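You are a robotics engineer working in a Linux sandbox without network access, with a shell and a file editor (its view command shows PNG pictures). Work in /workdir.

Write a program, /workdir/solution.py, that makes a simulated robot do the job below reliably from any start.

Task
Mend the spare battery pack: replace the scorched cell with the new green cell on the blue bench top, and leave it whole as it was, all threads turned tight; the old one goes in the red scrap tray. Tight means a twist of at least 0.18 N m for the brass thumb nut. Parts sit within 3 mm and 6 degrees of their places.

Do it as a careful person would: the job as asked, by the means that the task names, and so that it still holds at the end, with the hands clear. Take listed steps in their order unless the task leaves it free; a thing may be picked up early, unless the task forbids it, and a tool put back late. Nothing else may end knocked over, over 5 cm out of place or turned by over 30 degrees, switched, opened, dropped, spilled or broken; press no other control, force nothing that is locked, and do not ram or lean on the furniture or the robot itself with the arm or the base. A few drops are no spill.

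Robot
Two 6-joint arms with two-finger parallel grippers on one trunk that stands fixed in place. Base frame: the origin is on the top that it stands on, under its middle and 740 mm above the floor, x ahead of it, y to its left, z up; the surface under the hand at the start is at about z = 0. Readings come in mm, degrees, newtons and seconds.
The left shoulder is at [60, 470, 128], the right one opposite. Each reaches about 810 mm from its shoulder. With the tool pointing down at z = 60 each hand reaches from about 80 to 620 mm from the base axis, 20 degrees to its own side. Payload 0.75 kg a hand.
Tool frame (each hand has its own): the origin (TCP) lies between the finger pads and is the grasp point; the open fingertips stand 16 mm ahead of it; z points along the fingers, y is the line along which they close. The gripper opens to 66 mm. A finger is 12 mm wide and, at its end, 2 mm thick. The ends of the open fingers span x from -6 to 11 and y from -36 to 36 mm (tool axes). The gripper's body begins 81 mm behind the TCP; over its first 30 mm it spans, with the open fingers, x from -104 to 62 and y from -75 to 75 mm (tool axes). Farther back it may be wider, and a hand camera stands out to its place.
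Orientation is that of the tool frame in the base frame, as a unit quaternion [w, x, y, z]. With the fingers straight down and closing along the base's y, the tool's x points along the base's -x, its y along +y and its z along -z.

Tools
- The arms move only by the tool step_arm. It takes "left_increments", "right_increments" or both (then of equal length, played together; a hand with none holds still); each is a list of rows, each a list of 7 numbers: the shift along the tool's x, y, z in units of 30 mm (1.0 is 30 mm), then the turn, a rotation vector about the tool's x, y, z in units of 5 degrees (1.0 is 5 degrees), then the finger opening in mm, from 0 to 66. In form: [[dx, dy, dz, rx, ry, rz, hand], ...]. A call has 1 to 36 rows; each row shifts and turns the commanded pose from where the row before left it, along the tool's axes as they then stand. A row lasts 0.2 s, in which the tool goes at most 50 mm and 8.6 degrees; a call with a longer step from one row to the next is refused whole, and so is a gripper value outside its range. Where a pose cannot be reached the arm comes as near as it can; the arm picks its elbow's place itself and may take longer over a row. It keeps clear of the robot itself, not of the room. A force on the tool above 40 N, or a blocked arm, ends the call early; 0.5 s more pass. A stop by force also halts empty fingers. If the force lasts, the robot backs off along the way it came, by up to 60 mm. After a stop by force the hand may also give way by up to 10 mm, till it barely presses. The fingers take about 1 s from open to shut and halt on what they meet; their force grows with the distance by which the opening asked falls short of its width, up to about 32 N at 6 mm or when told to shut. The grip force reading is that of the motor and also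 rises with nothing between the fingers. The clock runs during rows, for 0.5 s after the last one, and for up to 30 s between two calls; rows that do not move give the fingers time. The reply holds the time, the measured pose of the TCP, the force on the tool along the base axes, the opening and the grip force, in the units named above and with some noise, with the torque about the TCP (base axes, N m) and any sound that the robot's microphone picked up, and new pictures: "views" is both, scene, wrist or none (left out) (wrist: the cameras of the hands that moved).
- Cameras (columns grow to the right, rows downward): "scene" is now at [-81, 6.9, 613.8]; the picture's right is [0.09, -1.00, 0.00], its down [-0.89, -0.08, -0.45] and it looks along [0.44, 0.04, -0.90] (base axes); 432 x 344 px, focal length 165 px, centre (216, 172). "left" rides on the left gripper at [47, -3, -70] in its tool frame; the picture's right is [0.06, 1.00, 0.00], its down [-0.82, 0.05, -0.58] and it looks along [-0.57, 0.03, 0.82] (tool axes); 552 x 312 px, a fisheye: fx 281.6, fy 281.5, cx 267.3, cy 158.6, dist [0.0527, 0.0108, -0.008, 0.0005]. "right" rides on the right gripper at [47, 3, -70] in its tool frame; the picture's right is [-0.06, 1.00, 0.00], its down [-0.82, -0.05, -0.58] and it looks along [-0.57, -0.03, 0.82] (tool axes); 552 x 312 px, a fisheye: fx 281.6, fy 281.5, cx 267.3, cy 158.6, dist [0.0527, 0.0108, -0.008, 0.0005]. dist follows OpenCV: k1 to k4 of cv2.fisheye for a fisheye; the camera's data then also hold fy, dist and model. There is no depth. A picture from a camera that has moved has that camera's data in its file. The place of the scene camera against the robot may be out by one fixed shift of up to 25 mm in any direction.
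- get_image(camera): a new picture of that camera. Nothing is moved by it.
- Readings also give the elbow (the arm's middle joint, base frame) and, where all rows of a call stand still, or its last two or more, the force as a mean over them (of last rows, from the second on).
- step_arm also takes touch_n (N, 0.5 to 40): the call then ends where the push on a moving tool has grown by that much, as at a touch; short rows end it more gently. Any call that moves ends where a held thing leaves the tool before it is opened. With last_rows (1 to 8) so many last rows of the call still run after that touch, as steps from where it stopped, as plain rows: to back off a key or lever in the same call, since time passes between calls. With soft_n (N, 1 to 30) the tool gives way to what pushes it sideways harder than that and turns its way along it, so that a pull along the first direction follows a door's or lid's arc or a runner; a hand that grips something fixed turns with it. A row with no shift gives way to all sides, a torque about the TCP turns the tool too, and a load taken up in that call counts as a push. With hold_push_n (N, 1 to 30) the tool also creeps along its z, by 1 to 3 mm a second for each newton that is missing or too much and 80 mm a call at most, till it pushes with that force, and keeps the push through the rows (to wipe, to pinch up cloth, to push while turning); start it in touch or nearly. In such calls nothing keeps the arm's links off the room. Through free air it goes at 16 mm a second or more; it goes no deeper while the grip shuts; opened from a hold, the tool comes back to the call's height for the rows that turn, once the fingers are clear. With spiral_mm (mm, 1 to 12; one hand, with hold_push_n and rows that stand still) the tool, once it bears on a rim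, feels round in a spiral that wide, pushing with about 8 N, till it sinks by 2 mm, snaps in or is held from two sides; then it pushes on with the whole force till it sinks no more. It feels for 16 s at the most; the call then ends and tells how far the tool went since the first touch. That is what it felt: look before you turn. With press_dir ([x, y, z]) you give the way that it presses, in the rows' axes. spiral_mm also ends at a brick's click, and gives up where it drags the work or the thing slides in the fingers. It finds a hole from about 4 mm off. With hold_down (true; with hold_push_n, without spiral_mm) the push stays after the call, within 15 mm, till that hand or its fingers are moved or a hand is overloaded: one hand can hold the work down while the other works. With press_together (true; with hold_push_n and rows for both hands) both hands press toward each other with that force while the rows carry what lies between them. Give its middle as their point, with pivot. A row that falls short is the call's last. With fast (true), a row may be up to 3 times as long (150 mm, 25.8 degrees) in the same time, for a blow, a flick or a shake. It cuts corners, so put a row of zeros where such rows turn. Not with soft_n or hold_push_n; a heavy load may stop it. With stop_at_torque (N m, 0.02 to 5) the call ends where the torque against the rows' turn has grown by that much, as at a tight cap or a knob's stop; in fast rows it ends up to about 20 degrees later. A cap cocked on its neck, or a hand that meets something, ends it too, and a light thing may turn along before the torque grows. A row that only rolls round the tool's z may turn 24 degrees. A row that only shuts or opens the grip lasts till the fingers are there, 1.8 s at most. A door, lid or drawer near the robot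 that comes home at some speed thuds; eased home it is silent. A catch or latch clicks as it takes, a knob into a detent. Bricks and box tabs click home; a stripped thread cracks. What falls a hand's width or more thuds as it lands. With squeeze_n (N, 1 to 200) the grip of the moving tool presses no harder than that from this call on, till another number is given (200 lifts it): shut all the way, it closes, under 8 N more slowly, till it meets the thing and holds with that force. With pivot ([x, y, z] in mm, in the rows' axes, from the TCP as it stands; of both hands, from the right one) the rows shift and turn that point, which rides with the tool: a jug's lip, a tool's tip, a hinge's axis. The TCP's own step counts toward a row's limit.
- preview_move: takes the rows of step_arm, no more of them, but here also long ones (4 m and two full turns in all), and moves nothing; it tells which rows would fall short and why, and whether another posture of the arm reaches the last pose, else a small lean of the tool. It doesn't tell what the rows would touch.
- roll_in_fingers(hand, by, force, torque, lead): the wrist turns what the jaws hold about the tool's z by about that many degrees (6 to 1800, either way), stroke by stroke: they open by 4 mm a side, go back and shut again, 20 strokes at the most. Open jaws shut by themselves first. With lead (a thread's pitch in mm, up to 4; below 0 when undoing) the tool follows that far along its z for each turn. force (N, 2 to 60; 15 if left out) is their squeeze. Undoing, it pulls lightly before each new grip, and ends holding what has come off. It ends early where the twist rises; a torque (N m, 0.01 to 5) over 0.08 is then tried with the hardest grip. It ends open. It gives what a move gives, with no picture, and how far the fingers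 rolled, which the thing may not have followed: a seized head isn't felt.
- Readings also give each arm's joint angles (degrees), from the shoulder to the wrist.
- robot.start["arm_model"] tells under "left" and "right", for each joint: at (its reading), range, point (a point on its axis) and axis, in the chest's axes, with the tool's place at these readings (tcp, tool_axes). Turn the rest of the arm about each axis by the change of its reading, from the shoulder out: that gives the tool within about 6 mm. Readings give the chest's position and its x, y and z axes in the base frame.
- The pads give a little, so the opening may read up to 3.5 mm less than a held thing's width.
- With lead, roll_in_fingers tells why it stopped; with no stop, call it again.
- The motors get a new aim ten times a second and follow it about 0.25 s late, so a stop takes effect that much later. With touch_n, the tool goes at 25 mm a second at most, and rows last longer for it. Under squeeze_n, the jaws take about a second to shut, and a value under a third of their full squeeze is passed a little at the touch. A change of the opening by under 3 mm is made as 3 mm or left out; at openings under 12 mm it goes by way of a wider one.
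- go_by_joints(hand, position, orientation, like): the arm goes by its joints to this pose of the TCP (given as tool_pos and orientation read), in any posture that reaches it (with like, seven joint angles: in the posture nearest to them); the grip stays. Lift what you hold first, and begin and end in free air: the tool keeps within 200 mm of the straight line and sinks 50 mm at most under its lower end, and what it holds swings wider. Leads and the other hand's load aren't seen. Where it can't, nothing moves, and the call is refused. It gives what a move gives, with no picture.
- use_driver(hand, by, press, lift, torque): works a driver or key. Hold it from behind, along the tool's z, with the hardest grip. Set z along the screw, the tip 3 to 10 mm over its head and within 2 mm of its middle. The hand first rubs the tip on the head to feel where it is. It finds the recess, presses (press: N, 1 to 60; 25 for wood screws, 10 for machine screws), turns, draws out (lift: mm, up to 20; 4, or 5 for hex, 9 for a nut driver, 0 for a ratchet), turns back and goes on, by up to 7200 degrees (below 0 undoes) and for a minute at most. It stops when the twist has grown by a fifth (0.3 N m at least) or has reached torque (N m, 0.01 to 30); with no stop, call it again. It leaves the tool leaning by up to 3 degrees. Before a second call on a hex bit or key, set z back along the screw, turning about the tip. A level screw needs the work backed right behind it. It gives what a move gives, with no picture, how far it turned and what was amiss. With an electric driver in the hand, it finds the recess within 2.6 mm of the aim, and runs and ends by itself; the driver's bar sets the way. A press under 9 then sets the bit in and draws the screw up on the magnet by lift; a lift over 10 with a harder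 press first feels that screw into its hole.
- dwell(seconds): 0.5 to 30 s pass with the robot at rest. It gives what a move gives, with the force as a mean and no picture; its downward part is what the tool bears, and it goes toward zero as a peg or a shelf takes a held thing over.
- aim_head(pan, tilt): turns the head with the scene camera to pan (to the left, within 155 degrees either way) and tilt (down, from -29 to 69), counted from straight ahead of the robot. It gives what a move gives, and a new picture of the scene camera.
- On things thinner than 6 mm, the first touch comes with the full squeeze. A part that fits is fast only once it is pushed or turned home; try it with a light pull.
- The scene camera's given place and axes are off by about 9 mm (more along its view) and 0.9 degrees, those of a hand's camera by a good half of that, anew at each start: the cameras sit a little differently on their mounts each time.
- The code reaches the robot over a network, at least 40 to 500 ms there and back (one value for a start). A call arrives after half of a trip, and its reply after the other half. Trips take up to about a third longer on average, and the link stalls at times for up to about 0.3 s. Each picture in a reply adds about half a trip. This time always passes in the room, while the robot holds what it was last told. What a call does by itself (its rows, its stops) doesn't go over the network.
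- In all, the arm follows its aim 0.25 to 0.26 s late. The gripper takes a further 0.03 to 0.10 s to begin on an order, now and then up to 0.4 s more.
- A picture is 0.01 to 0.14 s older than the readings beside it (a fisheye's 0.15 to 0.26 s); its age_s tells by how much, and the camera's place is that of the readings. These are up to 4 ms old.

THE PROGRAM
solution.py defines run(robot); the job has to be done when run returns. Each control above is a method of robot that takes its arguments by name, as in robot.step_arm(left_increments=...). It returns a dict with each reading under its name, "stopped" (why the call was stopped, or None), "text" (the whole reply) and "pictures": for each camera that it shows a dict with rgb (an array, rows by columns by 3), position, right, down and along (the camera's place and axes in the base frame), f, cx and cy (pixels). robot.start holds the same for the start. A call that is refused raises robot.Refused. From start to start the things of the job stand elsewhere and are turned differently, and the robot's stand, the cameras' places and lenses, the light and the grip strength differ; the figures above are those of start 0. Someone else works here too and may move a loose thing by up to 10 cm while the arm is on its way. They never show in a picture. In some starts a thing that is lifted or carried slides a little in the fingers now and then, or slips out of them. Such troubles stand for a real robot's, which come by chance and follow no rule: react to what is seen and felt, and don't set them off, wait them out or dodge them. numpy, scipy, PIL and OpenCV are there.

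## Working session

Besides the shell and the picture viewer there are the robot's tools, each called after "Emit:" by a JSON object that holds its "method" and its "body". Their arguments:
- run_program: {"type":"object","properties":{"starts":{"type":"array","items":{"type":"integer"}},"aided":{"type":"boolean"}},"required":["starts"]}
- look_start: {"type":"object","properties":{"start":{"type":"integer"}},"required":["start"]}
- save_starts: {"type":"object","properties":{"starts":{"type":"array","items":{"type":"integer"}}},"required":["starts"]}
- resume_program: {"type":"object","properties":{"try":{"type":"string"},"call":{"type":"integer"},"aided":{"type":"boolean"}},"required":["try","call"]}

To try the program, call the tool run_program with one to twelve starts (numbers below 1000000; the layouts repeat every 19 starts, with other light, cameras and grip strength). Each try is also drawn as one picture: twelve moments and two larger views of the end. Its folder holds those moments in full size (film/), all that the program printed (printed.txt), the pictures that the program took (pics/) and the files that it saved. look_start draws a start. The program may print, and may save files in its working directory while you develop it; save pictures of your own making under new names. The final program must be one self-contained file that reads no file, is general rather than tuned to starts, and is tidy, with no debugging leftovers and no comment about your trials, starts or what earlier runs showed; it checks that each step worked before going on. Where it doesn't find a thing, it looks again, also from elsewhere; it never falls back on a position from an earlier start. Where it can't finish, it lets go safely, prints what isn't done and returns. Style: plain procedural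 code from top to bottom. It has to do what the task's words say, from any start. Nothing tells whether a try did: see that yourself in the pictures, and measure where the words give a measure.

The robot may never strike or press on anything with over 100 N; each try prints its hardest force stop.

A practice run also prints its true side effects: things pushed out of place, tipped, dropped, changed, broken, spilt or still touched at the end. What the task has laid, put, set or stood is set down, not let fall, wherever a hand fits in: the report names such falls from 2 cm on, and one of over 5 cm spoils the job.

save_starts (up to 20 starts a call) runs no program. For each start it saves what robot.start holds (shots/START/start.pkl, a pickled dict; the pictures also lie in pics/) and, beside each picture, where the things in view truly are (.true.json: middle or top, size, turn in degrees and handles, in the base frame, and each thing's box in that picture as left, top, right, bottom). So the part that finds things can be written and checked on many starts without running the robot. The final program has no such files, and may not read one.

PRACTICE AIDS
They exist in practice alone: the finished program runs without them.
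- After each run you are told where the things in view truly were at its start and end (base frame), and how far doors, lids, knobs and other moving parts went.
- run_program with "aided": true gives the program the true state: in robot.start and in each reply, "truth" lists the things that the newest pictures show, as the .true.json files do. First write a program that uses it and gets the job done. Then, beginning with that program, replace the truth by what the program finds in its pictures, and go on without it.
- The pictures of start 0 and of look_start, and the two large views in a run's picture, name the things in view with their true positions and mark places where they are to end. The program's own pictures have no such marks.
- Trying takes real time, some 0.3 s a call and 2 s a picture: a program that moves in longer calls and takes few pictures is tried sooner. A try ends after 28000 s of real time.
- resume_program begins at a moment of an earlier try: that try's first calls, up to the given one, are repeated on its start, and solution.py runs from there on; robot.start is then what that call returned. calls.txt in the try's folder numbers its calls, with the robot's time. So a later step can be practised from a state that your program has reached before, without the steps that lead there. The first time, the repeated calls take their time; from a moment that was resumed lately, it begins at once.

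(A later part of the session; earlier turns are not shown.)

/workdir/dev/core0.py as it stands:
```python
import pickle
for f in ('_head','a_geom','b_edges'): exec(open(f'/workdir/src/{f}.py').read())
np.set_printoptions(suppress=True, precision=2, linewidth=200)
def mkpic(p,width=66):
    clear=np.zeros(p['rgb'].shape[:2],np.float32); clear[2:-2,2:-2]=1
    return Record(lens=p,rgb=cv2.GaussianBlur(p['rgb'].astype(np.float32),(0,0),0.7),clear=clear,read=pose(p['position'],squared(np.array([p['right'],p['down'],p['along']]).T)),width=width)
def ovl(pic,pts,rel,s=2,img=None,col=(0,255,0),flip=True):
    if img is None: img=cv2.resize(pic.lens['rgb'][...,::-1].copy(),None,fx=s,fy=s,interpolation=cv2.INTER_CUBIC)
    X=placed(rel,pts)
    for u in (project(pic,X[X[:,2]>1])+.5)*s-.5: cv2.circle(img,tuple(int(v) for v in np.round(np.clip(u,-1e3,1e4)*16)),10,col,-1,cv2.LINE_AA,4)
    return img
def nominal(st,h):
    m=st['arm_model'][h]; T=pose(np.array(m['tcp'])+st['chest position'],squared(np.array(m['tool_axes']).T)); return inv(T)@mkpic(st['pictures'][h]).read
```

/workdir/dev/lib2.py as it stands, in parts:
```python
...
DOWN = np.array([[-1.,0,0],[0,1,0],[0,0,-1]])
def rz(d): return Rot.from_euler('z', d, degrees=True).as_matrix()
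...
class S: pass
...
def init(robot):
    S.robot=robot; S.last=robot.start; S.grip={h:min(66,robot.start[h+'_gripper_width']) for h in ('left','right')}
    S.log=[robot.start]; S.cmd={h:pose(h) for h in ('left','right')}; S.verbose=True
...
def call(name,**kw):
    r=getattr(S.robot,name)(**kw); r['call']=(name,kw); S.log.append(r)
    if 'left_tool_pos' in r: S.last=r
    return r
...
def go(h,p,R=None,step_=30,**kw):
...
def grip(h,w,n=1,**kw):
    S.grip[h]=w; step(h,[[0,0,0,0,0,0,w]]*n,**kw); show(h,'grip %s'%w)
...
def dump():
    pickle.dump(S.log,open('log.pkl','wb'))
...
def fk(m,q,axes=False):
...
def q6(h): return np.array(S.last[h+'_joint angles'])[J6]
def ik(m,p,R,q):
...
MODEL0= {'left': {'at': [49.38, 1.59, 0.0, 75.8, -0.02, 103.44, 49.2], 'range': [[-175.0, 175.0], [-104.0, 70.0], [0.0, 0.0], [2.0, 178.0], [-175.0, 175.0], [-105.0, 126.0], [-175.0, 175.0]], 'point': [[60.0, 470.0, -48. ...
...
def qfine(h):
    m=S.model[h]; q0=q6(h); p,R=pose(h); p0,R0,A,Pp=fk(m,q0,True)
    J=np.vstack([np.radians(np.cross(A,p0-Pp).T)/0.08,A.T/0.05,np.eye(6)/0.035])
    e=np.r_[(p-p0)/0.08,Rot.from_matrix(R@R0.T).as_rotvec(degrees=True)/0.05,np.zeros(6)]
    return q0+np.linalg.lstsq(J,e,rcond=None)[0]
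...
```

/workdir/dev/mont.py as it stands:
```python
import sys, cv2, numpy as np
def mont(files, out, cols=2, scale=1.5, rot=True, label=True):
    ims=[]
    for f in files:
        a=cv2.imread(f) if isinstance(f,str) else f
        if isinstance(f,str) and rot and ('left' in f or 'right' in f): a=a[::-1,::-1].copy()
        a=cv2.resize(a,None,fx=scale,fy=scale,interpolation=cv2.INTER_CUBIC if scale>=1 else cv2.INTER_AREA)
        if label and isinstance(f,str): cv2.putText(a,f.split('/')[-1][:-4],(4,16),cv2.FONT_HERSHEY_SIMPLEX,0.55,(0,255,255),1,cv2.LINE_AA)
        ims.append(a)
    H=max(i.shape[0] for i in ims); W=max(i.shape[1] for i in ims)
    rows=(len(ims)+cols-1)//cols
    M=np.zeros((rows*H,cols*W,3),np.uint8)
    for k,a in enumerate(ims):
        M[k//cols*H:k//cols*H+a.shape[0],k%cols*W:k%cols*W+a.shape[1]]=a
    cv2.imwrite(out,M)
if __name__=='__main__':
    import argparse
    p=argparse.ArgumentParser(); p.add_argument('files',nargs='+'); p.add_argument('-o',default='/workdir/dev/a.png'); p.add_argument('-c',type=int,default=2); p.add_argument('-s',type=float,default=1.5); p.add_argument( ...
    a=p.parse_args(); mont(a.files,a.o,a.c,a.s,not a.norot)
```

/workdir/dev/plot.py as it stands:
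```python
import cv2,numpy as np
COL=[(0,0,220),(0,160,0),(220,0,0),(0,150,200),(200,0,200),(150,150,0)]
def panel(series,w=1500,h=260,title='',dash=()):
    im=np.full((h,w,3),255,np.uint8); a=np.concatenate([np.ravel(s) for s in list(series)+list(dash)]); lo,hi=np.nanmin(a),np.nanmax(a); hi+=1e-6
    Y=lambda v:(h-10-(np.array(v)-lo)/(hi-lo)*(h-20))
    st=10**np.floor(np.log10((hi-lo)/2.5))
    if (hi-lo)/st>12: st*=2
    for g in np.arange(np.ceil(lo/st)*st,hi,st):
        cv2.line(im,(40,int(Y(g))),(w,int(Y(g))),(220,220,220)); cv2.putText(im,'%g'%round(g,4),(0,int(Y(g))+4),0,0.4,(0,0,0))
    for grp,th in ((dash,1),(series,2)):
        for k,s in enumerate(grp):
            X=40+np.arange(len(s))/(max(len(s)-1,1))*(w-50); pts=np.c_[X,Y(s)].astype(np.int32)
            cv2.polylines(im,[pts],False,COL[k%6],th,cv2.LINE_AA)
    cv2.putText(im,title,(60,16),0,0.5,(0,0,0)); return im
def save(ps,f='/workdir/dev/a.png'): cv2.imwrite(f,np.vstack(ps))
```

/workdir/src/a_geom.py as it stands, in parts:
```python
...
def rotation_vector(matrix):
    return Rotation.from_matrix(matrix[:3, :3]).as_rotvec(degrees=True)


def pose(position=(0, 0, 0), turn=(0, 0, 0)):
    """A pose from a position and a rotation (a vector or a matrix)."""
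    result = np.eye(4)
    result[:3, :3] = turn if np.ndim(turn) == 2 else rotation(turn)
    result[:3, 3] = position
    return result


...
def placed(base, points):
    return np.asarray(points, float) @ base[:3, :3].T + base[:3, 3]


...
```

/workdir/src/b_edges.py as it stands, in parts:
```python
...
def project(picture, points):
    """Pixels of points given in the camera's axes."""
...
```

```bash
cd /workdir; cat runs/015_start0/printed.txt | sed 's/  */ /g'
```

```text
[ 182.5 142.4 176.1] [ 70.6 0.1 100.3 -1.6 80.3 -54.7]
[(' pack base', [175.0, 52.0, 63.0], [240.0, 92.0, 126.0], -95.0, 0, [0.0, 126.0]), ('green cell', [302.0, -79.0, 22.0], [32.0, 32.0, 70.0], -90.0, 90, [5.0, 39.0]), (' pack hood', [175.0, 52.0, 65.0], [221.0, 55.0, 102.0], -95.0, 0, [14.0, 116.0]), (' thumb nut', [182.0, 142.0, 164.0], [26.0, 26.0, 16.0], -63.0, 1, [155.0, 172.0]), (' thumb nut', [166.0, -39.0, 124.0], [26.0, 26.0, 16.0], -95.0, 0, [116.0, 132.0])]
(0, 0) 6 [ 0.2 0.3 148.6 -0.5 -0.2] [ 0.6 -0.5 146.6 -0.9 -0.4] [ 0.8 0.0 145.3 -0.9 -0.5] [ 0.6 0.7 142.5 -0.9 -0.5] [-0.8, 2.4, 11.5] 25.2 [([175.0, 52.0, 63.0], -95.0, 0)] [([183.0, 144.0, 130.0], -63.0, 0), ([166.0, -39.0, 124.0], -95.0, 0)]
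(2, 0) 10 [ 2.2 0.3 148.4 -0.3 0.4] [ 2.3 0.1 147.0 -0.4 0.3] [ 2.3 -0.1 146.7 -1.0 0.1] [ 1.9 -1.0 145.7 -1.4 0.1] [-1.6, 2.2, 17.2] 25.2 [([174.0, 54.0, 63.0], -95.0, 0)] [([185.0, 142.0, 134.0], -62.0, 3), ([166.0, -37.0, 124.0], -95.0, 0)]
(-2, 0) 9 [ -2.8 0.7 146.4 -0.1 -0.1] [ -2.1 0.2 144.6 -0.3 -0.1] [ -1.9 1.2 141.9 -0.3 -0.1] [ -1.9 1.5 140.8 -0.3 -0.1] [-2.5, 6.4, 16.0] 25.2 [([174.0, 54.0, 63.0], -95.0, 0)] [([182.0, 146.0, 130.0], -57.0, 0), ([166.0, -38.0, 124.0], -95.0, 0)]
(0, 2) 12 [ 0.3 2.6 147.2 -0.4 -0.4] [ 0.7 2.4 145.4 -0.4 -0.4] [ 0.8 1.8 144.7 -0.8 -0.6] [ 1.2 1.4 143.2 -1.0 -0.7] [-1.8, 2.5, 16.6] 25.2 [([173.0, 55.0, 63.0], -94.0, 0)] [([185.0, 146.0, 134.0], -55.0, 2), ([166.0, -36.0, 124.0], -94.0, 0)]
(0, -2) 7 [ 0.2 -1.7 148.3 0.1 0.3] [ 0.1 -1.8 145.7 0.1 0.3] [ 0.2 -1.5 143.1 0.0 0.2] [ -0.8 -3.8 141.6 -0.6 0.1] [0.0, -0.6, 12.8] 24.4 [([173.0, 55.0, 63.0], -94.0, 0)] [([183.0, 141.0, 134.0], -49.0, 13), ([166.0, -36.0, 124.0], -94.0, 0)]
(3.5, 0) 7 [ 3.0 1.3 148.7 -0.2 0.1] [ 3.7 -0.5 147.6 -0.9 -0.1] [ 3.4 0.1 143.7 -0.8 -0.1] [ 3.6 -0.4 142.6 -1.1 -0.3] [0.8, -0.9, 7.0] 24.4 [([173.0, 55.0, 63.0], -94.0, 0)] [([187.0, 144.0, 135.0], -49.0, 13), ([166.0, -36.0, 124.0], -94.0, 0)]
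(0, -3.5) 11 [ 0.2 -3.7 147.0 -0.2 -0.2] [ 0.2 -3.6 144.4 -0.1 -0.2] [ 0.3 -4.5 141.7 -0.4 -0.2] [ 0.0 -5.7 140.6 -1.0 -0.3] [-0.6, -1.9, 12.7] 24.4 [([173.0, 55.0, 63.0], -94.0, 0)] [([184.0, 139.0, 133.0], -47.0, 20), ([166.0, -36.0, 124.0], -94.0, 0)]
(0, 0) 11 [ -1.5 0.4 148.7 -1.0 0.1] [ 0.1 -1.4 144.7 -1.1 0.1] [ 0.1 -1.6 141.9 -1.3 0.0] [ -0.1 -2.8 141.4 -1.9 -0.0] [-0.3, -3.6, 12.7] 24.4 [([173.0, 55.0, 63.0], -94.0, 0)] [([184.0, 142.0, 134.0], -47.0, 19), ([166.0, -36.0, 124.0], -94.0, 0)]
back 123 [ 183.0 143.8 135.0] 159.8 [0.2, -2.4, 1.7] [0.17, 0.06, -0.01] 35.5 None [([173.0, 55.0, 63.0], -94.0, 0)] [([197.0, 163.0, 129.0], 99.0, 91), ([166.0, -36.0, 124.0], -94.0, 0)] ["left joints allow a turn about the tool's z of: [330.0, -10.0]", 'head pan, tilt: [5.0, 63.6]']
turn 124 [ 175.1 140.8 135.0] 95.8 [0.0, -0.1, 0.5] [0.06, -0.05, -0.03] 0.0 stopped in row 4 (left hand): the held thing left the tool; the commanded pose is now the measured one [([173.0, 55.0, 63.0], -94.0, 0)] [([196.0, 163.0, 129.0], 91.0, 90), ([166.0, -36.0, 124.0], -94.0, 0)] ["left joints allow a turn about the tool's z of: [270.0, -80.0]", 'head pan, tilt: [5.0, 63.6]', 'stopped in row 4 (left hand): the held thing left the tool; the commanded pose is now the measured one']
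```

```bash
cd /workdir; cat > dev/e2.py <<'E'
def run(robot):
    robot.start.update(robot.step_arm(left_increments=[[0,0,0,0,0,0,66]]))
    init(robot); S.model=MODEL0; S.verbose=False
    np.set_printoptions(sign=' ',floatmode='fixed')
    h='left'; S.grip[h]=66; m=S.model[h]; data=[]
    R=rz(-96)@DOWN; P=np.array([173,53,200.])
    go(h,P,R); qc=ik(m,P,R,q6(h))
    def gj(q,tag):
        p,Rr=fk(m,q); x,y,z,w=Rot.from_matrix(Rr).as_quat(); t=S.last['time_s']
        r=call('go_by_joints',hand=h,position=p.tolist(),orientation=[w,x,y,z],like=np.insert(q,2,0).tolist())
        q1=qfine(h); data.append((tag,q.copy(),q1,r['time_s']-t))
        if len(data)<3: print(r['text'])
        if tag=='diag': print(tag,q-q1,round(r['time_s']-t,1))
    back=np.array([1,-2,-1.5,1.5,1.5,1.5]); gj(qc,'first')
    for i in range(6):
        gj(qc+back,'back'); gj(qc,'diag')
    for j in range(6):
        for s in [1]*10+[-1]*14+[1]*4:
            qc[j]+=s*(0.08,0.16,0.16,0.08,0.08,0.08)[j]; gj(qc,'creep%d'%j)
    pickle.dump(data,open('d.pkl','wb'))
E
cat dev/lib2.py dev/lib3.py dev/e2.py > solution.py
```

```text
(no output)
```

Emit:
{"method": "resume_program", "body": {"try": "010_start0", "call": 487}}

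```text
start 0: the program ran to its end; ended at 666 s after 183 calls; force stops 0; side effects: none; picture: runs/016_start0/film.png
truly, at the start (base frame, mm): battery pack base middle [175.0, 52.0, 63.0], turned -95.0 degrees; green cell middle [302.0, -79.0, 22.0], turned -90.0 degrees; battery pack hood middle [175.0, 52.0, 65.0], turned -95.0 degrees; brass thumb nut middle [183.0, 144.0, 124.0], turned -95.0 degrees; brass thumb nut middle [166.0, -39.0, 124.0], turned -95.0 degrees; scrap top [340.0, -205.0, 4.0], turned -90.0 degrees; battery leaflet middle [499.0, 217.0, 133.0], turned -82.0 degrees; red scrap tray middle [340.0, -205.0, 16.0], turned -90.0 degrees; bench meter range knob middle [474.0, 529.0, 50.0], turned to 0.0 degrees (shut 0.0, open 180.0)
truly, at the end (base frame, mm): battery pack base middle [173.0, 53.0, 63.0], turned -96.0 degrees; green cell middle [180.0, 112.0, 49.0], turned -96.0 degrees; green cell middle [175.0, 73.0, 49.0], turned -96.0 degrees; green cell middle [302.0, -79.0, 22.0], turned -90.0 degrees; green cell middle [167.0, -7.0, 49.0], turned -96.0 degrees; yellow cell spacer middle [101.0, 260.0, 7.0], turned -97.0 degrees; contact board middle [192.0, 288.0, 11.0], turned -97.0 degrees; battery pack hood middle [320.0, 121.0, 51.0], turned -96.0 degrees; brass thumb nut middle [299.0, 328.0, 8.0], turned -2.0 degrees; brass thumb nut middle [302.0, 388.0, 8.0], turned 104.0 degrees; scorched cell middle [171.0, 33.0, 49.0], turned -96.0 degrees; scrap top [340.0, -205.0, 4.0], turned -90.0 degrees; red scrap tray middle [340.0, -205.0, 16.0], turned -90.0 degrees; battery leaflet middle [499.0, 217.0, 133.0], turned -82.0 degrees; safety goggles middle [610.0, -370.0, 37.0], turned -115.0 degrees
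truly, parts that move: bench meter range knob turns from 0 (shut) to 180 (open) degrees: 0 at the start, 0 to 0 on the way, 0 at the end
time_s: 524.3
left_tool_pos: [173.4, 53.3, 198.1]
left_orientation: [-0.004, 0.743, 0.67, 0.001]
left_ft_force: [-0.3, -0.2, 2.3]
left_torque: [0.09, 0.02, -0.05]
left_gripper_width: 65.9
left_grasp_force: 0.0
left_joint angles: [74.8, 14.6, 0.0, 76.4, 0.0, 89.4, -21.1]
left_elbow: [94.8, 340.9, 403.0]
right_tool_pos: [198.5, -329.9, 258.6]
right_orientation: [0.004, -0.501, 0.866, 0.005]
right_ft_force: [-0.1, -0.9, -0.4]
right_torque: [-0.01, -0.01, -0.03]
right_gripper_width: 65.9
right_grasp_force: 0.1
right_joint angles: [44.9, -30.8, 0.0, 112.7, 0.4, 97.5, -15.2]
right_elbow: [-12.0, -541.8, 415.9]
chest position: [-0.0, 0.2, 127.9]
chest axes: [[1.0, 0.0, 0.0], [0.0, 1.0, 0.0], [0.0, 0.0, 1.0]]
head pan, tilt: [5.0, 63.6]
time_s: 525.1
left_tool_pos: [161.1, 53.0, 205.7]
left_orientation: [-0.008, 0.742, 0.67, -0.009]
left_ft_force: [0.2, 0.0, -2.0]
left_torque: [-0.11, -0.08, 0.01]
left_gripper_width: 65.9
left_grasp_force: 0.1
left_joint angles: [75.8, 14.0, 0.0, 75.8, 1.3, 90.6, -20.0]
left_elbow: [92.0, 343.1, 404.9]
right_tool_pos: [198.5, -329.9, 258.6]
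right_orientation: [0.004, -0.501, 0.866, 0.005]
right_ft_force: [0.3, -0.8, 0.2]
right_torque: [0.0, 0.02, -0.02]
right_gripper_width: 65.9
right_grasp_force: 0.1
right_joint angles: [44.9, -30.8, 0.0, 112.7, 0.4, 97.5, -15.2]
right_elbow: [-12.0, -541.8, 415.9]
chest position: [-0.0, 0.2, 127.9]
chest axes: [[1.0, 0.0, 0.0], [0.0, 1.0, 0.0], [0.0, 0.0, 1.0]]
head pan, tilt: [5.0, 63.6]
diag [-0.19 -0.22  0.02 -0.03 -0.32 -0.51] 0.8
diag [-0.02 -0.14 -0.16 -0.22  0.09 -0.01] 0.9
diag [ 0.02 -0.26  0.10 -0.35 -0.24 -0.05] 0.8
diag [-0.09 -0.21 -0.08 -0.22 -0.05  0.02] 0.8
diag [-0.15  0.06 -0.29 -0.09  0.17 -0.10] 0.9
diag [-0.08 -0.13 -0.09 -0.11 -0.12 -0.03] 0.8
```

```bash
cd /workdir; python3 - <<'E'
import sys,pickle; sys.path.insert(0,'dev')
from plot import *
d=pickle.load(open('runs/016_start0/d.pkl','rb'))[12:]
c=np.array([x[1] for x in d]);q=np.array([x[2] for x in d]); print([round(x[3],1) for x in d[:20]])
save([panel((q-q[0]).T,h=700,dash=(c-c[0]).T,title='q')])
E
```

```text
[0.8, 0.8, 0.8, 0.7, 0.8, 0.8, 0.8, 0.8, 0.8, 0.7, 0.8, 0.8, 0.8, 0.8, 0.8, 0.7, 0.8, 0.8, 0.8, 0.8]
```

View /workdir/dev/a.png

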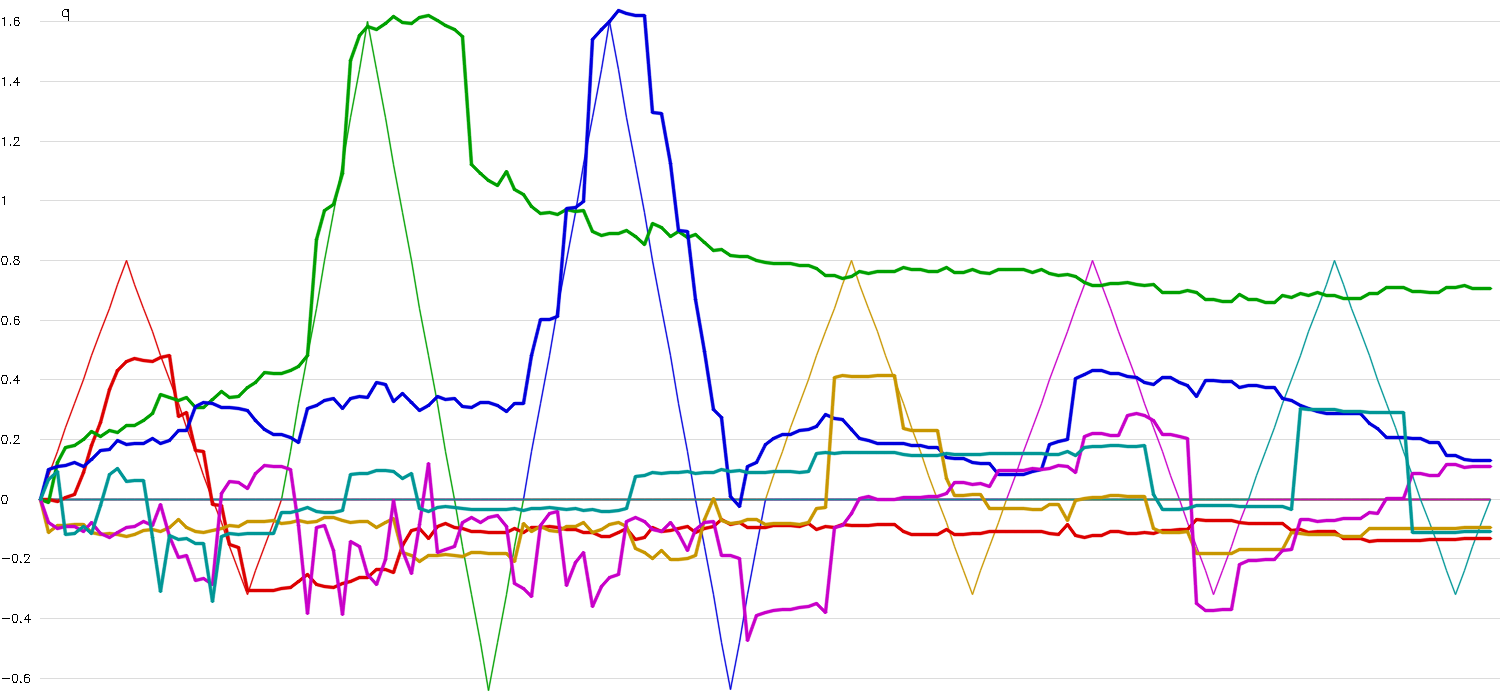

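```bash
cd /workdir; cat > dev/e2.py <<'E'
def run(robot):
    robot.start.update(robot.step_arm(left_increments=[[0,0,0,0,0,0,66]]))
    init(robot); S.model=MODEL0; S.verbose=False
    np.set_printoptions(sign=' ',floatmode='fixed')
    h='left'; S.grip[h]=66; m=S.model[h]; data=[]
    R=rz(-96)@DOWN
    def gj(q):
        p,Rr=fk(m,q); x,y,z,w=Rot.from_matrix(Rr).as_quat()
        call('go_by_joints',hand=h,position=p.tolist(),orientation=[w,x,y,z],like=np.insert(q,2,0).tolist()); S.cmd[h]=(p,Rr)
    def sa(q): go(h,*fk(m,q))
    for P in ([173,53,160.],[200,-50,160.],[200,260,150.]):
        P=np.array(P); go(h,P+[0,0,30],R); q0=ik(m,P,R,q6(h)); qs=[ik(m,P+[0,0,z],R,q0) for z in (0,-2,-4,-6)]
        up=ik(m,P+[0,0,10],R,q0)-q0; back=np.sign(up+1e-9)*np.maximum(np.abs(up),[0.7,1.5,1.3,0.8,0.9,0.9])
        print(P,up,back,fk(m,q0+back)[0]-P)
        for name,f,b in (('gj',gj,back),('sa',sa,back),('gj-up',gj,up)):
            E=[]
            for i in range(7):
                f(q0+b); e=[]
                for q in qs:
                    f(q); p,Rr=fk(m,qfine(h)); pc=fk(m,q)[0]; e.append(np.r_[p-pc,Rot.from_matrix(Rr@R.T).as_rotvec(degrees=True)[2]])
                E.append(e)
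            E=np.array(E); data.append((P,name,E))
            print(name,'mean',*E.mean(0)); print(name,'std ',*E.std(0)); print(name,'drift',*(E-E[:,:1]).std(0))
    pickle.dump(data,open('d.pkl','wb'))
E
cat dev/lib2.py dev/lib3.py dev/e2.py > solution.py
```

```text
(no output)
```

Emit:
{"method": "resume_program", "body": {"try": "010_start0", "call": 487}}

```text
start 0: the program ran to its end; ended at 782 s after 319 calls; force stops 0; side effects: none; picture: runs/017_start0/film.png
truly, at the start (base frame, mm): battery pack base middle [175.0, 52.0, 63.0], turned -95.0 degrees; green cell middle [302.0, -79.0, 22.0], turned -90.0 degrees; battery pack hood middle [175.0, 52.0, 65.0], turned -95.0 degrees; brass thumb nut middle [183.0, 144.0, 124.0], turned -95.0 degrees; brass thumb nut middle [166.0, -39.0, 124.0], turned -95.0 degrees; scrap top [340.0, -205.0, 4.0], turned -90.0 degrees; battery leaflet middle [499.0, 217.0, 133.0], turned -82.0 degrees; red scrap tray middle [340.0, -205.0, 16.0], turned -90.0 degrees; bench meter range knob middle [474.0, 529.0, 50.0], turned to 0.0 degrees (shut 0.0, open 180.0)
truly, at the end (base frame, mm): battery pack base middle [173.0, 53.0, 63.0], turned -96.0 degrees; green cell middle [180.0, 112.0, 49.0], turned -96.0 degrees; green cell middle [175.0, 73.0, 49.0], turned -96.0 degrees; green cell middle [302.0, -79.0, 22.0], turned -90.0 degrees; green cell middle [167.0, -7.0, 49.0], turned -96.0 degrees; yellow cell spacer middle [101.0, 260.0, 7.0], turned -97.0 degrees; contact board middle [192.0, 288.0, 11.0], turned -97.0 degrees; battery pack hood middle [320.0, 121.0, 51.0], turned -96.0 degrees; brass thumb nut middle [299.0, 328.0, 8.0], turned -2.0 degrees; brass thumb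 nut middle [302.0, 388.0, 8.0], turned 104.0 degrees; scorched cell middle [171.0, 33.0, 49.0], turned -96.0 degrees; scrap top [340.0, -205.0, 4.0], turned -90.0 degrees; battery leaflet middle [499.0, 217.0, 133.0], turned -82.0 degrees; red scrap tray middle [340.0, -205.0, 16.0], turned -90.0 degrees; safety goggles middle [610.0, -370.0, 37.0], turned -115.0 degrees
truly, parts that move: bench meter range knob turns from 0 (shut) to 180 (open) degrees: 0 at the start, 0 to 0 on the way, 0 at the end
2] [ 0.14  0.23  0.42  0.03] [ 0.12  0.30  0.58  0.02]
gj-up drift [ 0.00  0.00  0.00  0.00] [ 0.14  0.50  0.57  0.01] [ 0.08  0.17  0.35  0.03] [ 0.12  0.25  0.46  0.03]
[200.00 -50.00 160.00] [-0.00  0.69 -3.20  0.00  2.51 -0.00] [-0.70  1.50 -3.20  0.80  2.51 -0.90] [ 3.85  0.49  2.40]
gj mean [  0.91  -0.09 -19.21   0.01] [  0.65   0.22 -19.88   0.05] [  0.66   0.12 -19.58   0.05] [  0.63   0.32 -19.71   0.06]
gj std  [ 0.25  0.18  2.99  0.17] [ 0.20  0.24  1.37  0.14] [ 0.17  0.25  0.90  0.14] [ 0.21  0.37  1.30  0.14]
gj drift [ 0.00  0.00  0.00  0.00] [ 0.16  0.36  2.28  0.05] [ 0.25  0.26  2.45  0.04] [ 0.24  0.40  2.61  0.04]
sa mean [  1.48   0.53 -16.76  -0.06] [  1.35   0.47 -16.68  -0.02] [  1.14   0.66 -17.66  -0.01] [  1.21   0.65 -17.89  -0.00]
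sa std  [ 0.41  0.56  2.32  0.17] [ 0.46  0.78  2.53  0.16] [ 0.47  0.67  1.74  0.17] [ 0.49  0.65  2.14  0.17]
sa drift [ 0.00  0.00  0.00  0.00] [ 0.20  0.43  1.37  0.06] [ 0.47  0.59  1.48  0.05] [ 0.51  0.62  2.18  0.05]
gj-up mean [  0.76   0.19 -11.07  -0.01] [  0.58   0.47 -13.27  -0.00] [  0.71   0.23 -13.92  -0.00] [  0.67   0.25 -14.49  -0.00]
gj-up std  [ 0.41  0.21  0.83  0.01] [ 0.27  0.23  0.84  0.02] [ 0.18  0.19  1.01  0.02] [ 0.25  0.24  1.09  0.02]
gj-up drift [ 0.00  0.00  0.00  0.00] [ 0.43  0.42  1.25  0.01] [ 0.28  0.30  1.17  0.01] [ 0.25  0.26  1.31  0.01]
[ 200.00  260.00  150.00] [-0.00 -0.52 -1.53  0.00  2.04 -0.00] [-0.70 -1.50 -1.53  0.80  2.04 -0.90] [-0.01  0.68 14.34]
gj mean [-0.01  0.80 -0.07 -0.07] [-0.22  0.65 -0.23 -0.07] [-0.12  0.48 -0.26 -0.09] [ 0.04  0.23 -0.21 -0.08]
gj std  [ 0.29  0.26  0.11  0.05] [ 0.31  0.19  0.11  0.04] [ 0.18  0.12  0.23  0.04] [ 0.21  0.11  0.27  0.04]
gj drift [ 0.00  0.00  0.00  0.00] [ 0.25  0.32  0.09  0.02] [ 0.21  0.21  0.32  0.02] [ 0.20  0.23  0.20  0.02]
sa mean [-0.02  0.76 -0.11  0.03] [ 0.03  0.60 -0.49  0.02] [-0.05  0.46 -0.32  0.02] [ 0.04  0.44 -0.38  0.02]
sa std  [ 0.81  0.57  0.94  0.11] [ 0.81  0.54  0.71  0.11] [ 0.62  0.45  0.43  0.11] [ 0.59  0.33  0.46  0.12]
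sa drift [ 0.00  0.00  0.00  0.00] [ 0.28  0.40  0.56  0.02] [ 0.43  0.41  0.62  0.02] [ 0.66  0.67  0.83  0.04]
gj-up mean [-0.18  0.66 -1.38  0.19] [-0.17  0.68 -1.03  0.19] [-0.01  0.50 -0.46  0.20] [ 0.06  0.41 -0.15  0.19]
gj-up std  [ 0.20  0.15  0.31  0.03] [ 0.15  0.15  0.24  0.03] [ 0.08  0.08  0.27  0.02] [ 0.18  0.19  0.27  0.02]
gj-up drift [ 0.00  0.00  0.00  0.00] [ 0.15  0.16  0.12  0.01] [ 0.15  0.12  0.25  0.01] [ 0.22  0.22  0.48  0.01]
```

```bash
cd /workdir; cat runs/017_start0/printed.txt
```

```text
[ 173.00   53.00  160.00] [-0.00 -0.25 -1.56  0.00  1.81 -0.00] [-0.70 -1.50 -1.56  0.80  1.81 -0.90] [  2.14   1.63  19.44]
gj mean [ 0.53  0.66 -1.77 -0.04] [ 0.52  0.46 -2.12  0.02] [ 0.33  1.04 -2.51  0.02] [ 0.32  1.04 -2.04  0.01]
gj std  [ 0.24  0.23  0.22  0.10] [ 0.23  0.20  0.31  0.12] [ 0.28  0.21  0.40  0.12] [ 0.26  0.24  0.32  0.12]
gj drift [ 0.00  0.00  0.00  0.00] [ 0.24  0.31  0.38  0.05] [ 0.16  0.20  0.47  0.06] [ 0.14  0.18  0.36  0.06]
sa mean [ 0.37  0.68 -2.77 -0.03] [ 0.27  0.57 -2.99  0.02] [ 0.16  0.50 -2.87  0.01] [ 0.05  0.78 -2.98  0.04]
sa std  [ 0.52  1.10  1.14  0.08] [ 0.54  0.78  0.96  0.08] [ 0.38  0.71  0.58  0.09] [ 0.49  0.60  0.48  0.10]
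sa drift [ 0.00  0.00  0.00  0.00] [ 0.10  0.49  0.56  0.03] [ 0.19  0.70  0.85  0.02] [ 0.28  0.75  0.94  0.04]
gj-up mean [ 0.31  0.33 -4.84 -0.01] [ 0.29  0.35 -4.59 -0.01] [ 0.25  0.46 -4.17 -0.01] [ 0.25  0.60 -3.57  0.00]
gj-up std  [ 0.09  0.15  0.31  0.02] [ 0.08  0.37  0.42  0.02] [ 0.14  0.23  0.42  0.03] [ 0.12  0.30  0.58  0.02]
gj-up drift [ 0.00  0.00  0.00  0.00] [ 0.14  0.50  0.57  0.01] [ 0.08  0.17  0.35  0.03] [ 0.12  0.25  0.46  0.03]
[200.00 -50.00 160.00] [-0.00  0.69 -3.20  0.00  2.51 -0.00] [-0.70  1.50 -3.20  0.80  2.51 -0.90] [ 3.85  0.49  2.40]
gj mean [  0.91  -0.09 -19.21   0.01] [  0.65   0.22 -19.88   0.05] [  0.66   0.12 -19.58   0.05] [  0.63   0.32 -19.71   0.06]
gj std  [ 0.25  0.18  2.99  0.17] [ 0.20  0.24  1.37  0.14] [ 0.17  0.25  0.90  0.14] [ 0.21  0.37  1.30  0.14]
gj drift [ 0.00  0.00  0.00  0.00] [ 0.16  0.36  2.28  0.05] [ 0.25  0.26  2.45  0.04] [ 0.24  0.40  2.61  0.04]
sa mean [  1.48   0.53 -16.76  -0.06] [  1.35   0.47 -16.68  -0.02] [  1.14   0.66 -17.66  -0.01] [  1.21   0.65 -17.89  -0.00]
sa std  [ 0.41  0.56  2.32  0.17] [ 0.46  0.78  2.53  0.16] [ 0.47  0.67  1.74  0.17] [ 0.49  0.65  2.14  0.17]
sa drift [ 0.00  0.00  0.00  0.00] [ 0.20  0.43  1.37  0.06] [ 0.47  0.59  1.48  0.05] [ 0.51  0.62  2.18  0.05]
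gj-up mean [  0.76   0.19 -11.07  -0.01] [  0.58   0.47 -13.27  -0.00] [  0.71   0.23 -13.92  -0.00] [  0.67   0.25 -14.49  -0.00]
gj-up std  [ 0.41  0.21  0.83  0.01] [ 0.27  0.23  0.84  0.02] [ 0.18  0.19  1.01  0.02] [ 0.25  0.24  1.09  0.02]
gj-up drift [ 0.00  0.00  0.00  0.00] [ 0.43  0.42  1.25  0.01] [ 0.28  0.30  1.17  0.01] [ 0.25  0.26  1.31  0.01]
[ 200.00  260.00  150.00] [-0.00 -0.52 -1.53  0.00  2.04 -0.00] [-0.70 -1.50 -1.53  0.80  2.04 -0.90] [-0.01  0.68 14.34]
gj mean [-0.01  0.80 -0.07 -0.07] [-0.22  0.65 -0.23 -0.07] [-0.12  0.48 -0.26 -0.09] [ 0.04  0.23 -0.21 -0.08]
gj std  [ 0.29  0.26  0.11  0.05] [ 0.31  0.19  0.11  0.04] [ 0.18  0.12  0.23  0.04] [ 0.21  0.11  0.27  0.04]
gj drift [ 0.00  0.00  0.00  0.00] [ 0.25  0.32  0.09  0.02] [ 0.21  0.21  0.32  0.02] [ 0.20  0.23  0.20  0.02]
sa mean [-0.02  0.76 -0.11  0.03] [ 0.03  0.60 -0.49  0.02] [-0.05  0.46 -0.32  0.02] [ 0.04  0.44 -0.38  0.02]
sa std  [ 0.81  0.57  0.94  0.11] [ 0.81  0.54  0.71  0.11] [ 0.62  0.45  0.43  0.11] [ 0.59  0.33  0.46  0.12]
sa drift [ 0.00  0.00  0.00  0.00] [ 0.28  0.40  0.56  0.02] [ 0.43  0.41  0.62  0.02] [ 0.66  0.67  0.83  0.04]
gj-up mean [-0.18  0.66 -1.38  0.19] [-0.17  0.68 -1.03  0.19] [-0.01  0.50 -0.46  0.20] [ 0.06  0.41 -0.15  0.19]
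gj-up std  [ 0.20  0.15  0.31  0.03] [ 0.15  0.15  0.24  0.03] [ 0.08  0.08  0.27  0.02] [ 0.18  0.19  0.27  0.02]
gj-up drift [ 0.00  0.00  0.00  0.00] [ 0.15  0.16  0.12  0.01] [ 0.15  0.12  0.25  0.01] [ 0.22  0.22  0.48  0.01]
```

```bash
cd /workdir; ls runs/005_start0/pics/*.png | head -12; python3 - <<'E'
import sys,glob; sys.path.insert(0,'dev')
import cv2,numpy as np
from mont import mont
fs=sorted(glob.glob('runs/005_start0/pics/*left.png'))[:4]
ims=[]
for f in fs:
    a=cv2.imread(f); a=(255*(a/255.)**0.6).astype(np.uint8); a=cv2.resize(a,None,fx=1.7,fy=1.7,interpolation=cv2.INTER_CUBIC)
    for x in range(0,552,50): cv2.putText(a,str(x),(int(x*1.7),10),0,0.35,(0,255,255)); cv2.line(a,(int(x*1.7),12),(int(x*1.7),18),(0,255,255))
    for y in range(0,312,50): cv2.putText(a,str(y),(8,int(y*1.7)+4),0,0.35,(0,255,255)); cv2.line(a,(0,int(y*1.7)),(6,int(y*1.7)),(0,255,255))
    ims.append(a)
mont(ims,'dev/a.png',2,1)
E
```

```text
runs/005_start0/pics/000_left.png
runs/005_start0/pics/000_right.png
runs/005_start0/pics/000_scene.png
runs/005_start0/pics/003_left.png
runs/005_start0/pics/006_left.png
runs/005_start0/pics/008_left.png
runs/005_start0/pics/010_left.png
runs/005_start0/pics/015_left.png
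runs/005_start0/pics/018_left.png
runs/005_start0/pics/022_left.png
runs/005_start0/pics/025_left.png
runs/005_start0/pics/028_left.png
```

View /workdir/dev/a.png

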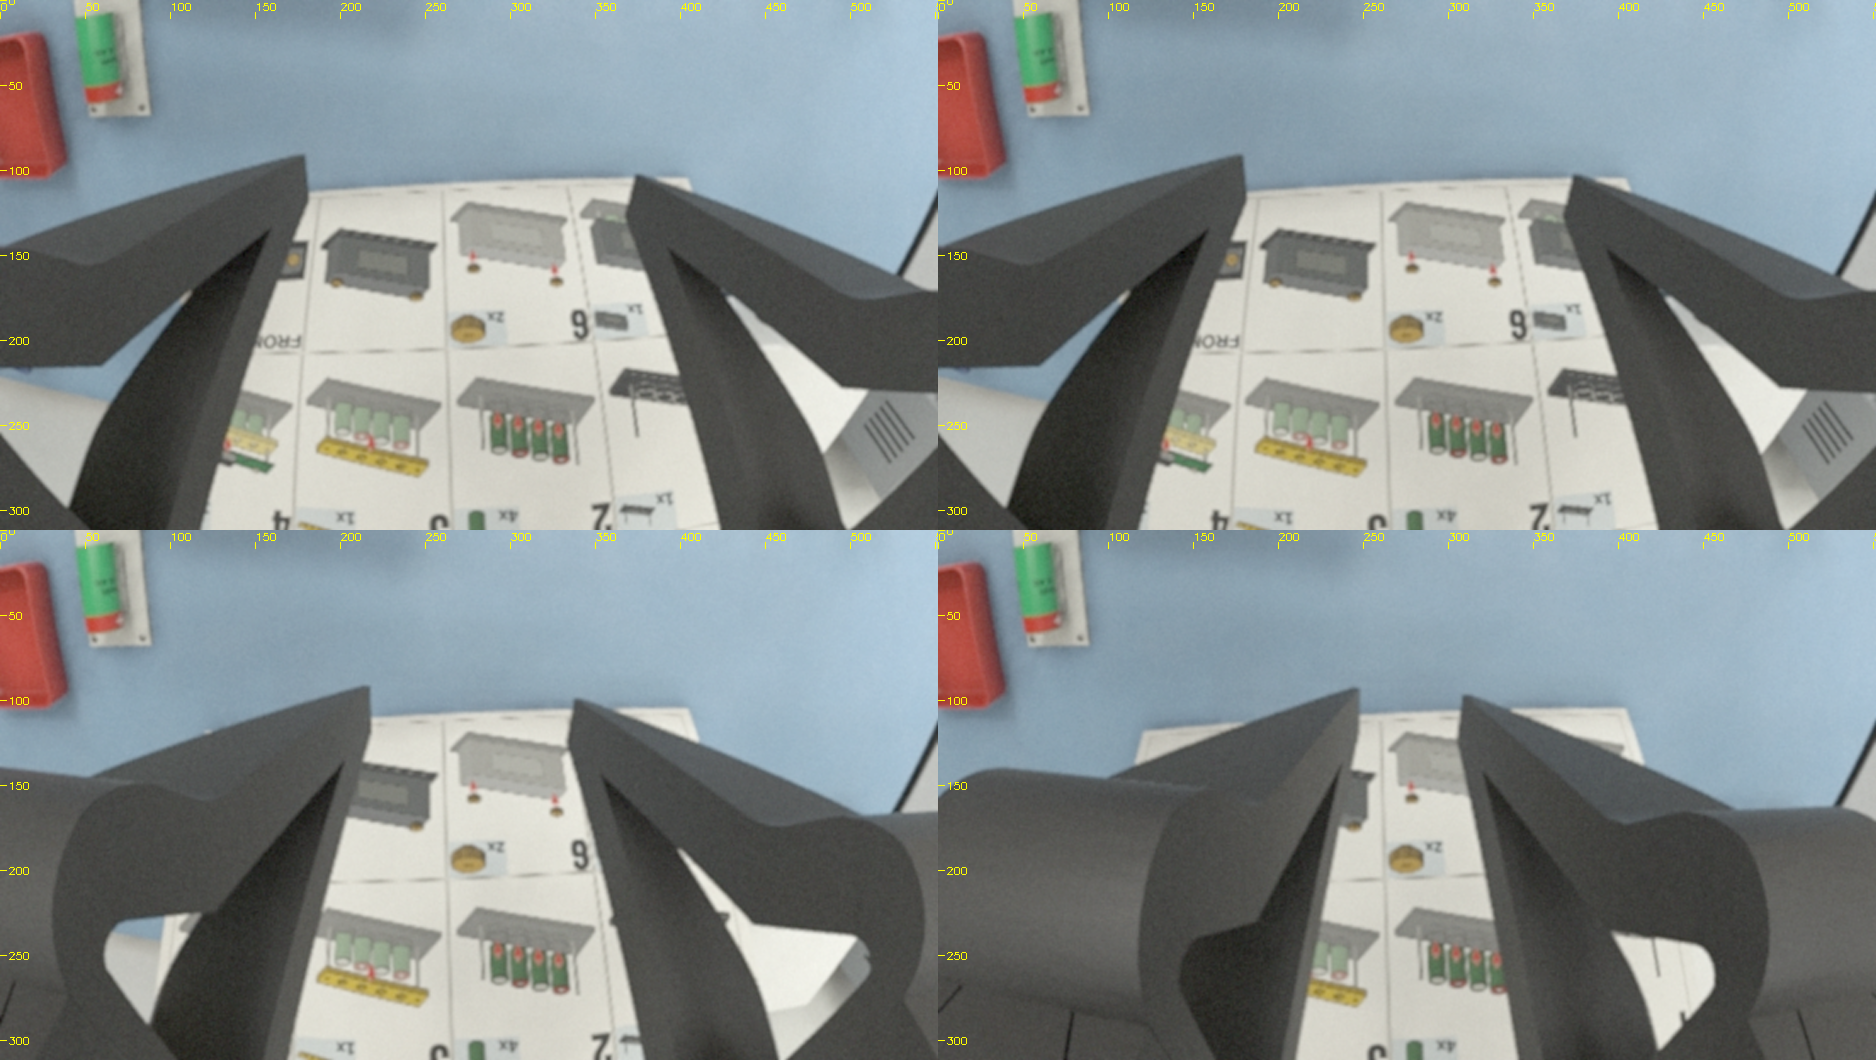

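```bash
cd /workdir; cat > dev/t8.py <<'E'
exec(open('dev/core0.py').read())
from scipy.optimize import least_squares
log=pickle.load(open('runs/005_start0/log.pkl','rb'))
st=log[0]
pics=[r for r in log[1:] if 'left' in r.get('pictures',{}) and 'state' in r][:4]
W=[r['state']['left_gripper_width'] for r in pics]; print(W)
for s in range(19):
    x=pickle.load(open(f'shots/{s}/start.pkl','rb'))
    if s==0: N={h:[] for h in('left','right')}
    for h in N: M=nominal(x,h); N[h].append(np.r_[M[:3,3],rotation_vector(M)])
for h in N: print(h,np.mean(N[h],0),np.std(N[h],0))
M=nominal(st,'left'); M[:3,3]+=[-4.73,-3.12,-1.25]; M=M@pose(turn=[0.31,0.16,0.03])
print(np.r_[M[:3,3],rotation_vector(M)])
pic=mkpic(pics[0]['pictures']['left'])
obs={'near':[[(179.4,91.2),(374.1,102.9)],[(217,91.8),(338.2,99.4)],[(247,92.9),(308.8,97)]],
'far':[[(181.2,115.9),(368.2,125.3)],[(217.6,117.6),(334.1,124.7)],[(247,119.4),(306.5,123.5)]],
'bottom':[[(117.6,311.8),(422.9,311.8)],[(169.4,311.8),(377,311.8)],[(213,311.8),(340.6,311.8)]],
'junction':[[(0,145.3),(551,171)],[(52.9,145.3),(514.7,168.8)],[(100.6,145.3),(467,164)]]}
for k,o in obs.items():
    def res(p):
        return np.concatenate([project(pic,placed(inv(M),[[p[0],s*(w/2+p[1]),p[2]]]))[0]-(np.array(u)-0.2) for w,oo in zip(W,o) for s,u in zip((-1,1),oo)])
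    r=least_squares(res,[0,0,0.]); print(k,r.x,r.fun)
E
python3 dev/t8.py
```

```text
[65.9, 40.0, 20.0, 0.0]
left [ 47.04  -2.72 -70.13 -28.07 -26.43  83.62] [0.61 0.52 1.01 0.05 0.06 0.04]
right [ 47.32   2.8  -69.74 -26.86 -28.52  90.2 ] [0.26 0.19 0.18 0.05 0.06 0.04]
[ 42.66  -5.63 -71.78 -27.98 -26.09  83.66]
near [ 8.7  -0.08 13.73] [-1.52 -0.14 -0.5  -0.23 -0.6   0.18 -0.68 -0.17  0.09  0.29 -0.81 -0.15]
far [-0.29 -0.13 12.97] [-1.43  0.52 -0.05  1.47 -0.73  0.09 -0.91 -0.59 -0.61 -0.43 -1.8  -1.3 ]
bottom [-19.62   4.41 -44.94] [-0.27 -8.62 -0.33 -2.89 -0.86 -0.75 -0.2   2.55 -1.61  3.65 -3.41  5.43]
junction [ 22.01  17.66 -41.17] [-3.66 -2.49 -1.71 -0.99 -3.38 -0.24 -5.3  -1.04  2.38  2.11  1.93  1.54]
```

```bash
cd /workdir; cat > dev/lay.py <<'E'
import json,glob,numpy as np,cv2,pickle
def things(s):
    out={}
    for f in glob.glob(f'/workdir/shots/{s}/pics/*.true.json'):
        for t in json.load(open(f))['things']:
            k=t['name']+(str(t['centre']) if 'nut' in t['name'] else ''); out[k]=t
    return out
if __name__=='__main__':
  ims=[]
  for s in range(19):
    T=things(s); st=pickle.load(open(f'/workdir/shots/{s}/start.pkl','rb'))
    im=np.full((290,470,3),255,np.uint8); P=lambda x,y:(int(235-y/3),int(250-x/3))
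    for k,t in T.items():
        if 'size' in t and 'centre' in t:
            a=np.radians(t['yaw']); c=np.array(t['centre'][:2]); hx,hy=t['size'][0]/2,t['size'][1]/2
            if t['tilt']>45: hy=35
            pts=[c+np.array([[np.cos(a),-np.sin(a)],[np.sin(a),np.cos(a)]])@[i*hx,j*hy] for i,j in((1,1),(1,-1),(-1,-1),(-1,1))]
            cv2.polylines(im,[np.array([P(*p) for p in pts])],True,(0,0,255) if 'tray' in k else (0,150,0) if 'cell' in k else (0,0,0))
        elif 'centre' in t: cv2.circle(im,P(*t['centre'][:2]),4,(255,0,0))
    for y in(470,-470):
        for r in(70,520): cv2.circle(im,P(60,y),r//3,(180,180,180))
    cv2.circle(im,P(0,0),15,(0,0,0))
    for h in('left','right'): cv2.drawMarker(im,P(*st[h+'_tool_pos'][:2]),(255,0,255),0,8)
    cv2.putText(im,str(s),(5,20),0,0.7,(0,0,0)); cv2.rectangle(im,(0,0),(469,289),(0,0,0)); ims.append(im)
    b=[t for k,t in T.items() if 'base' in k or 'hood' in k][0]; c=np.array(b['centre'][:2]); d=np.array([np.cos(np.radians(b['yaw'])),np.sin(np.radians(b['yaw']))])
    L=lambda p:int(np.linalg.norm(p-[60,470])); R=lambda p:int(np.linalg.norm(p-[60,-470]))
    print(s,c,b['yaw'],'L',L(c-92*d),L(c),L(c+92*d),'R',R(c-92*d),R(c),R(c+92*d),st['left_tool_pos'],st['right_tool_pos'],st['arm_model']['left']['point'][0])
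  ims.append(ims[0]*0)
  cv2.imwrite('/workdir/dev/a.png',np.vstack([np.hstack(ims[i:i+4]) for i in range(0,20,4)]))
E
python3 dev/lay.py
```

```text
0 [175.  52.] -95.0 L 348 433 520 R 625 534 443 [292.9, 198.5, 292.1] [283.0, -57.8, 264.2] [60.0, 470.0, -48.0]
1 [254. 160.] -130.0 L 348 365 403 R 744 659 575 [300.3, 354.2, 353.4] [300.7, -469.5, 325.3] [60.0, 470.0, -48.0]
2 [140. 156.] -15.0 L 290 324 377 R 649 631 625 [279.8, 375.0, 303.4] [301.1, -469.7, 325.4] [60.0, 470.0, -48.0]
3 [155. 118.] -86.0 L 274 364 455 R 685 595 506 [384.8, 390.7, 296.8] [300.8, -469.6, 324.7] [60.0, 470.0, -48.0]
4 [207.  92.] -51.0 L 319 405 493 R 639 580 531 [307.7, 174.2, 265.7] [286.9, -36.5, 264.5] [60.0, 470.0, -48.0]
5 [178. 106.] -117.0 L 324 382 452 R 677 587 499 [411.9, 382.3, 265.2] [300.5, -469.4, 324.9] [60.0, 470.0, -48.0]
6 [226. 257.] -112.0 L 237 270 326 R 836 745 655 [346.0, 361.1, 266.1] [300.4, -469.8, 324.8] [60.0, 470.0, -48.0]
7 [211. 180.] -132.0 L 307 326 369 R 749 667 588 [267.4, 374.5, 326.8] [300.7, -470.1, 325.1] [60.0, 470.0, -48.0]
8 [156. 162.] -53.0 L 238 322 410 R 706 639 578 [398.6, 424.6, 266.1] [300.3, -470.4, 325.4] [60.0, 470.0, -48.0]
9 [111. 149.] -84.0 L 233 325 416 R 711 621 530 [324.7, 381.9, 266.9] [300.7, -470.5, 325.3] [60.0, 470.0, -48.0]
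10 [168. 178.] -122.0 L 265 311 374 R 742 656 573 [305.9, 464.9, 291.8] [300.6, -470.8, 325.1] [60.0, 470.0, -48.0]
11 [297. 115.] -146.0 L 436 426 437 R 709 631 557 [297.2, 191.3, 265.1] [287.7, -27.1, 264.2] [60.0, 470.0, -48.0]
12 [ 48. 194.] -112.0 L 192 276 364 R 749 664 580 [273.6, 361.7, 338.0] [300.3, -470.1, 324.9] [60.0, 470.0, -48.0]
13 [267. 160.] -64.0 L 281 372 464 R 731 663 600 [327.3, 320.9, 266.3] [300.6, -470.0, 325.0] [60.0, 470.0, -48.0]
14 [269. 181.] -25.0 L 279 356 439 R 701 683 678 [336.0, 351.2, 299.3] [300.5, -469.5, 324.8] [60.0, 470.0, -48.0]
15 [163.   1.] -96.0 L 393 480 568 R 573 482 390 [334.1, 113.2, 264.4] [310.6, -167.7, 265.7] [60.0, 470.0, -48.0]
16 [202. 102.] -80.0 L 304 394 485 R 674 589 506 [289.1, 204.1, 290.8] [286.0, -40.9, 264.4] [60.0, 470.0, -48.0]
17 [182.  -8.] -88.0 L 403 493 583 R 566 477 390 [287.1, 30.6, 264.6] [325.2, -262.1, 289.9] [60.0, 470.0, -48.0]
18 [160. 133.] -120.0 L 295 351 420 R 698 611 526 [270.5, 386.1, 331.1] [300.8, -469.4, 324.8] [60.0, 470.0, -48.0]
```

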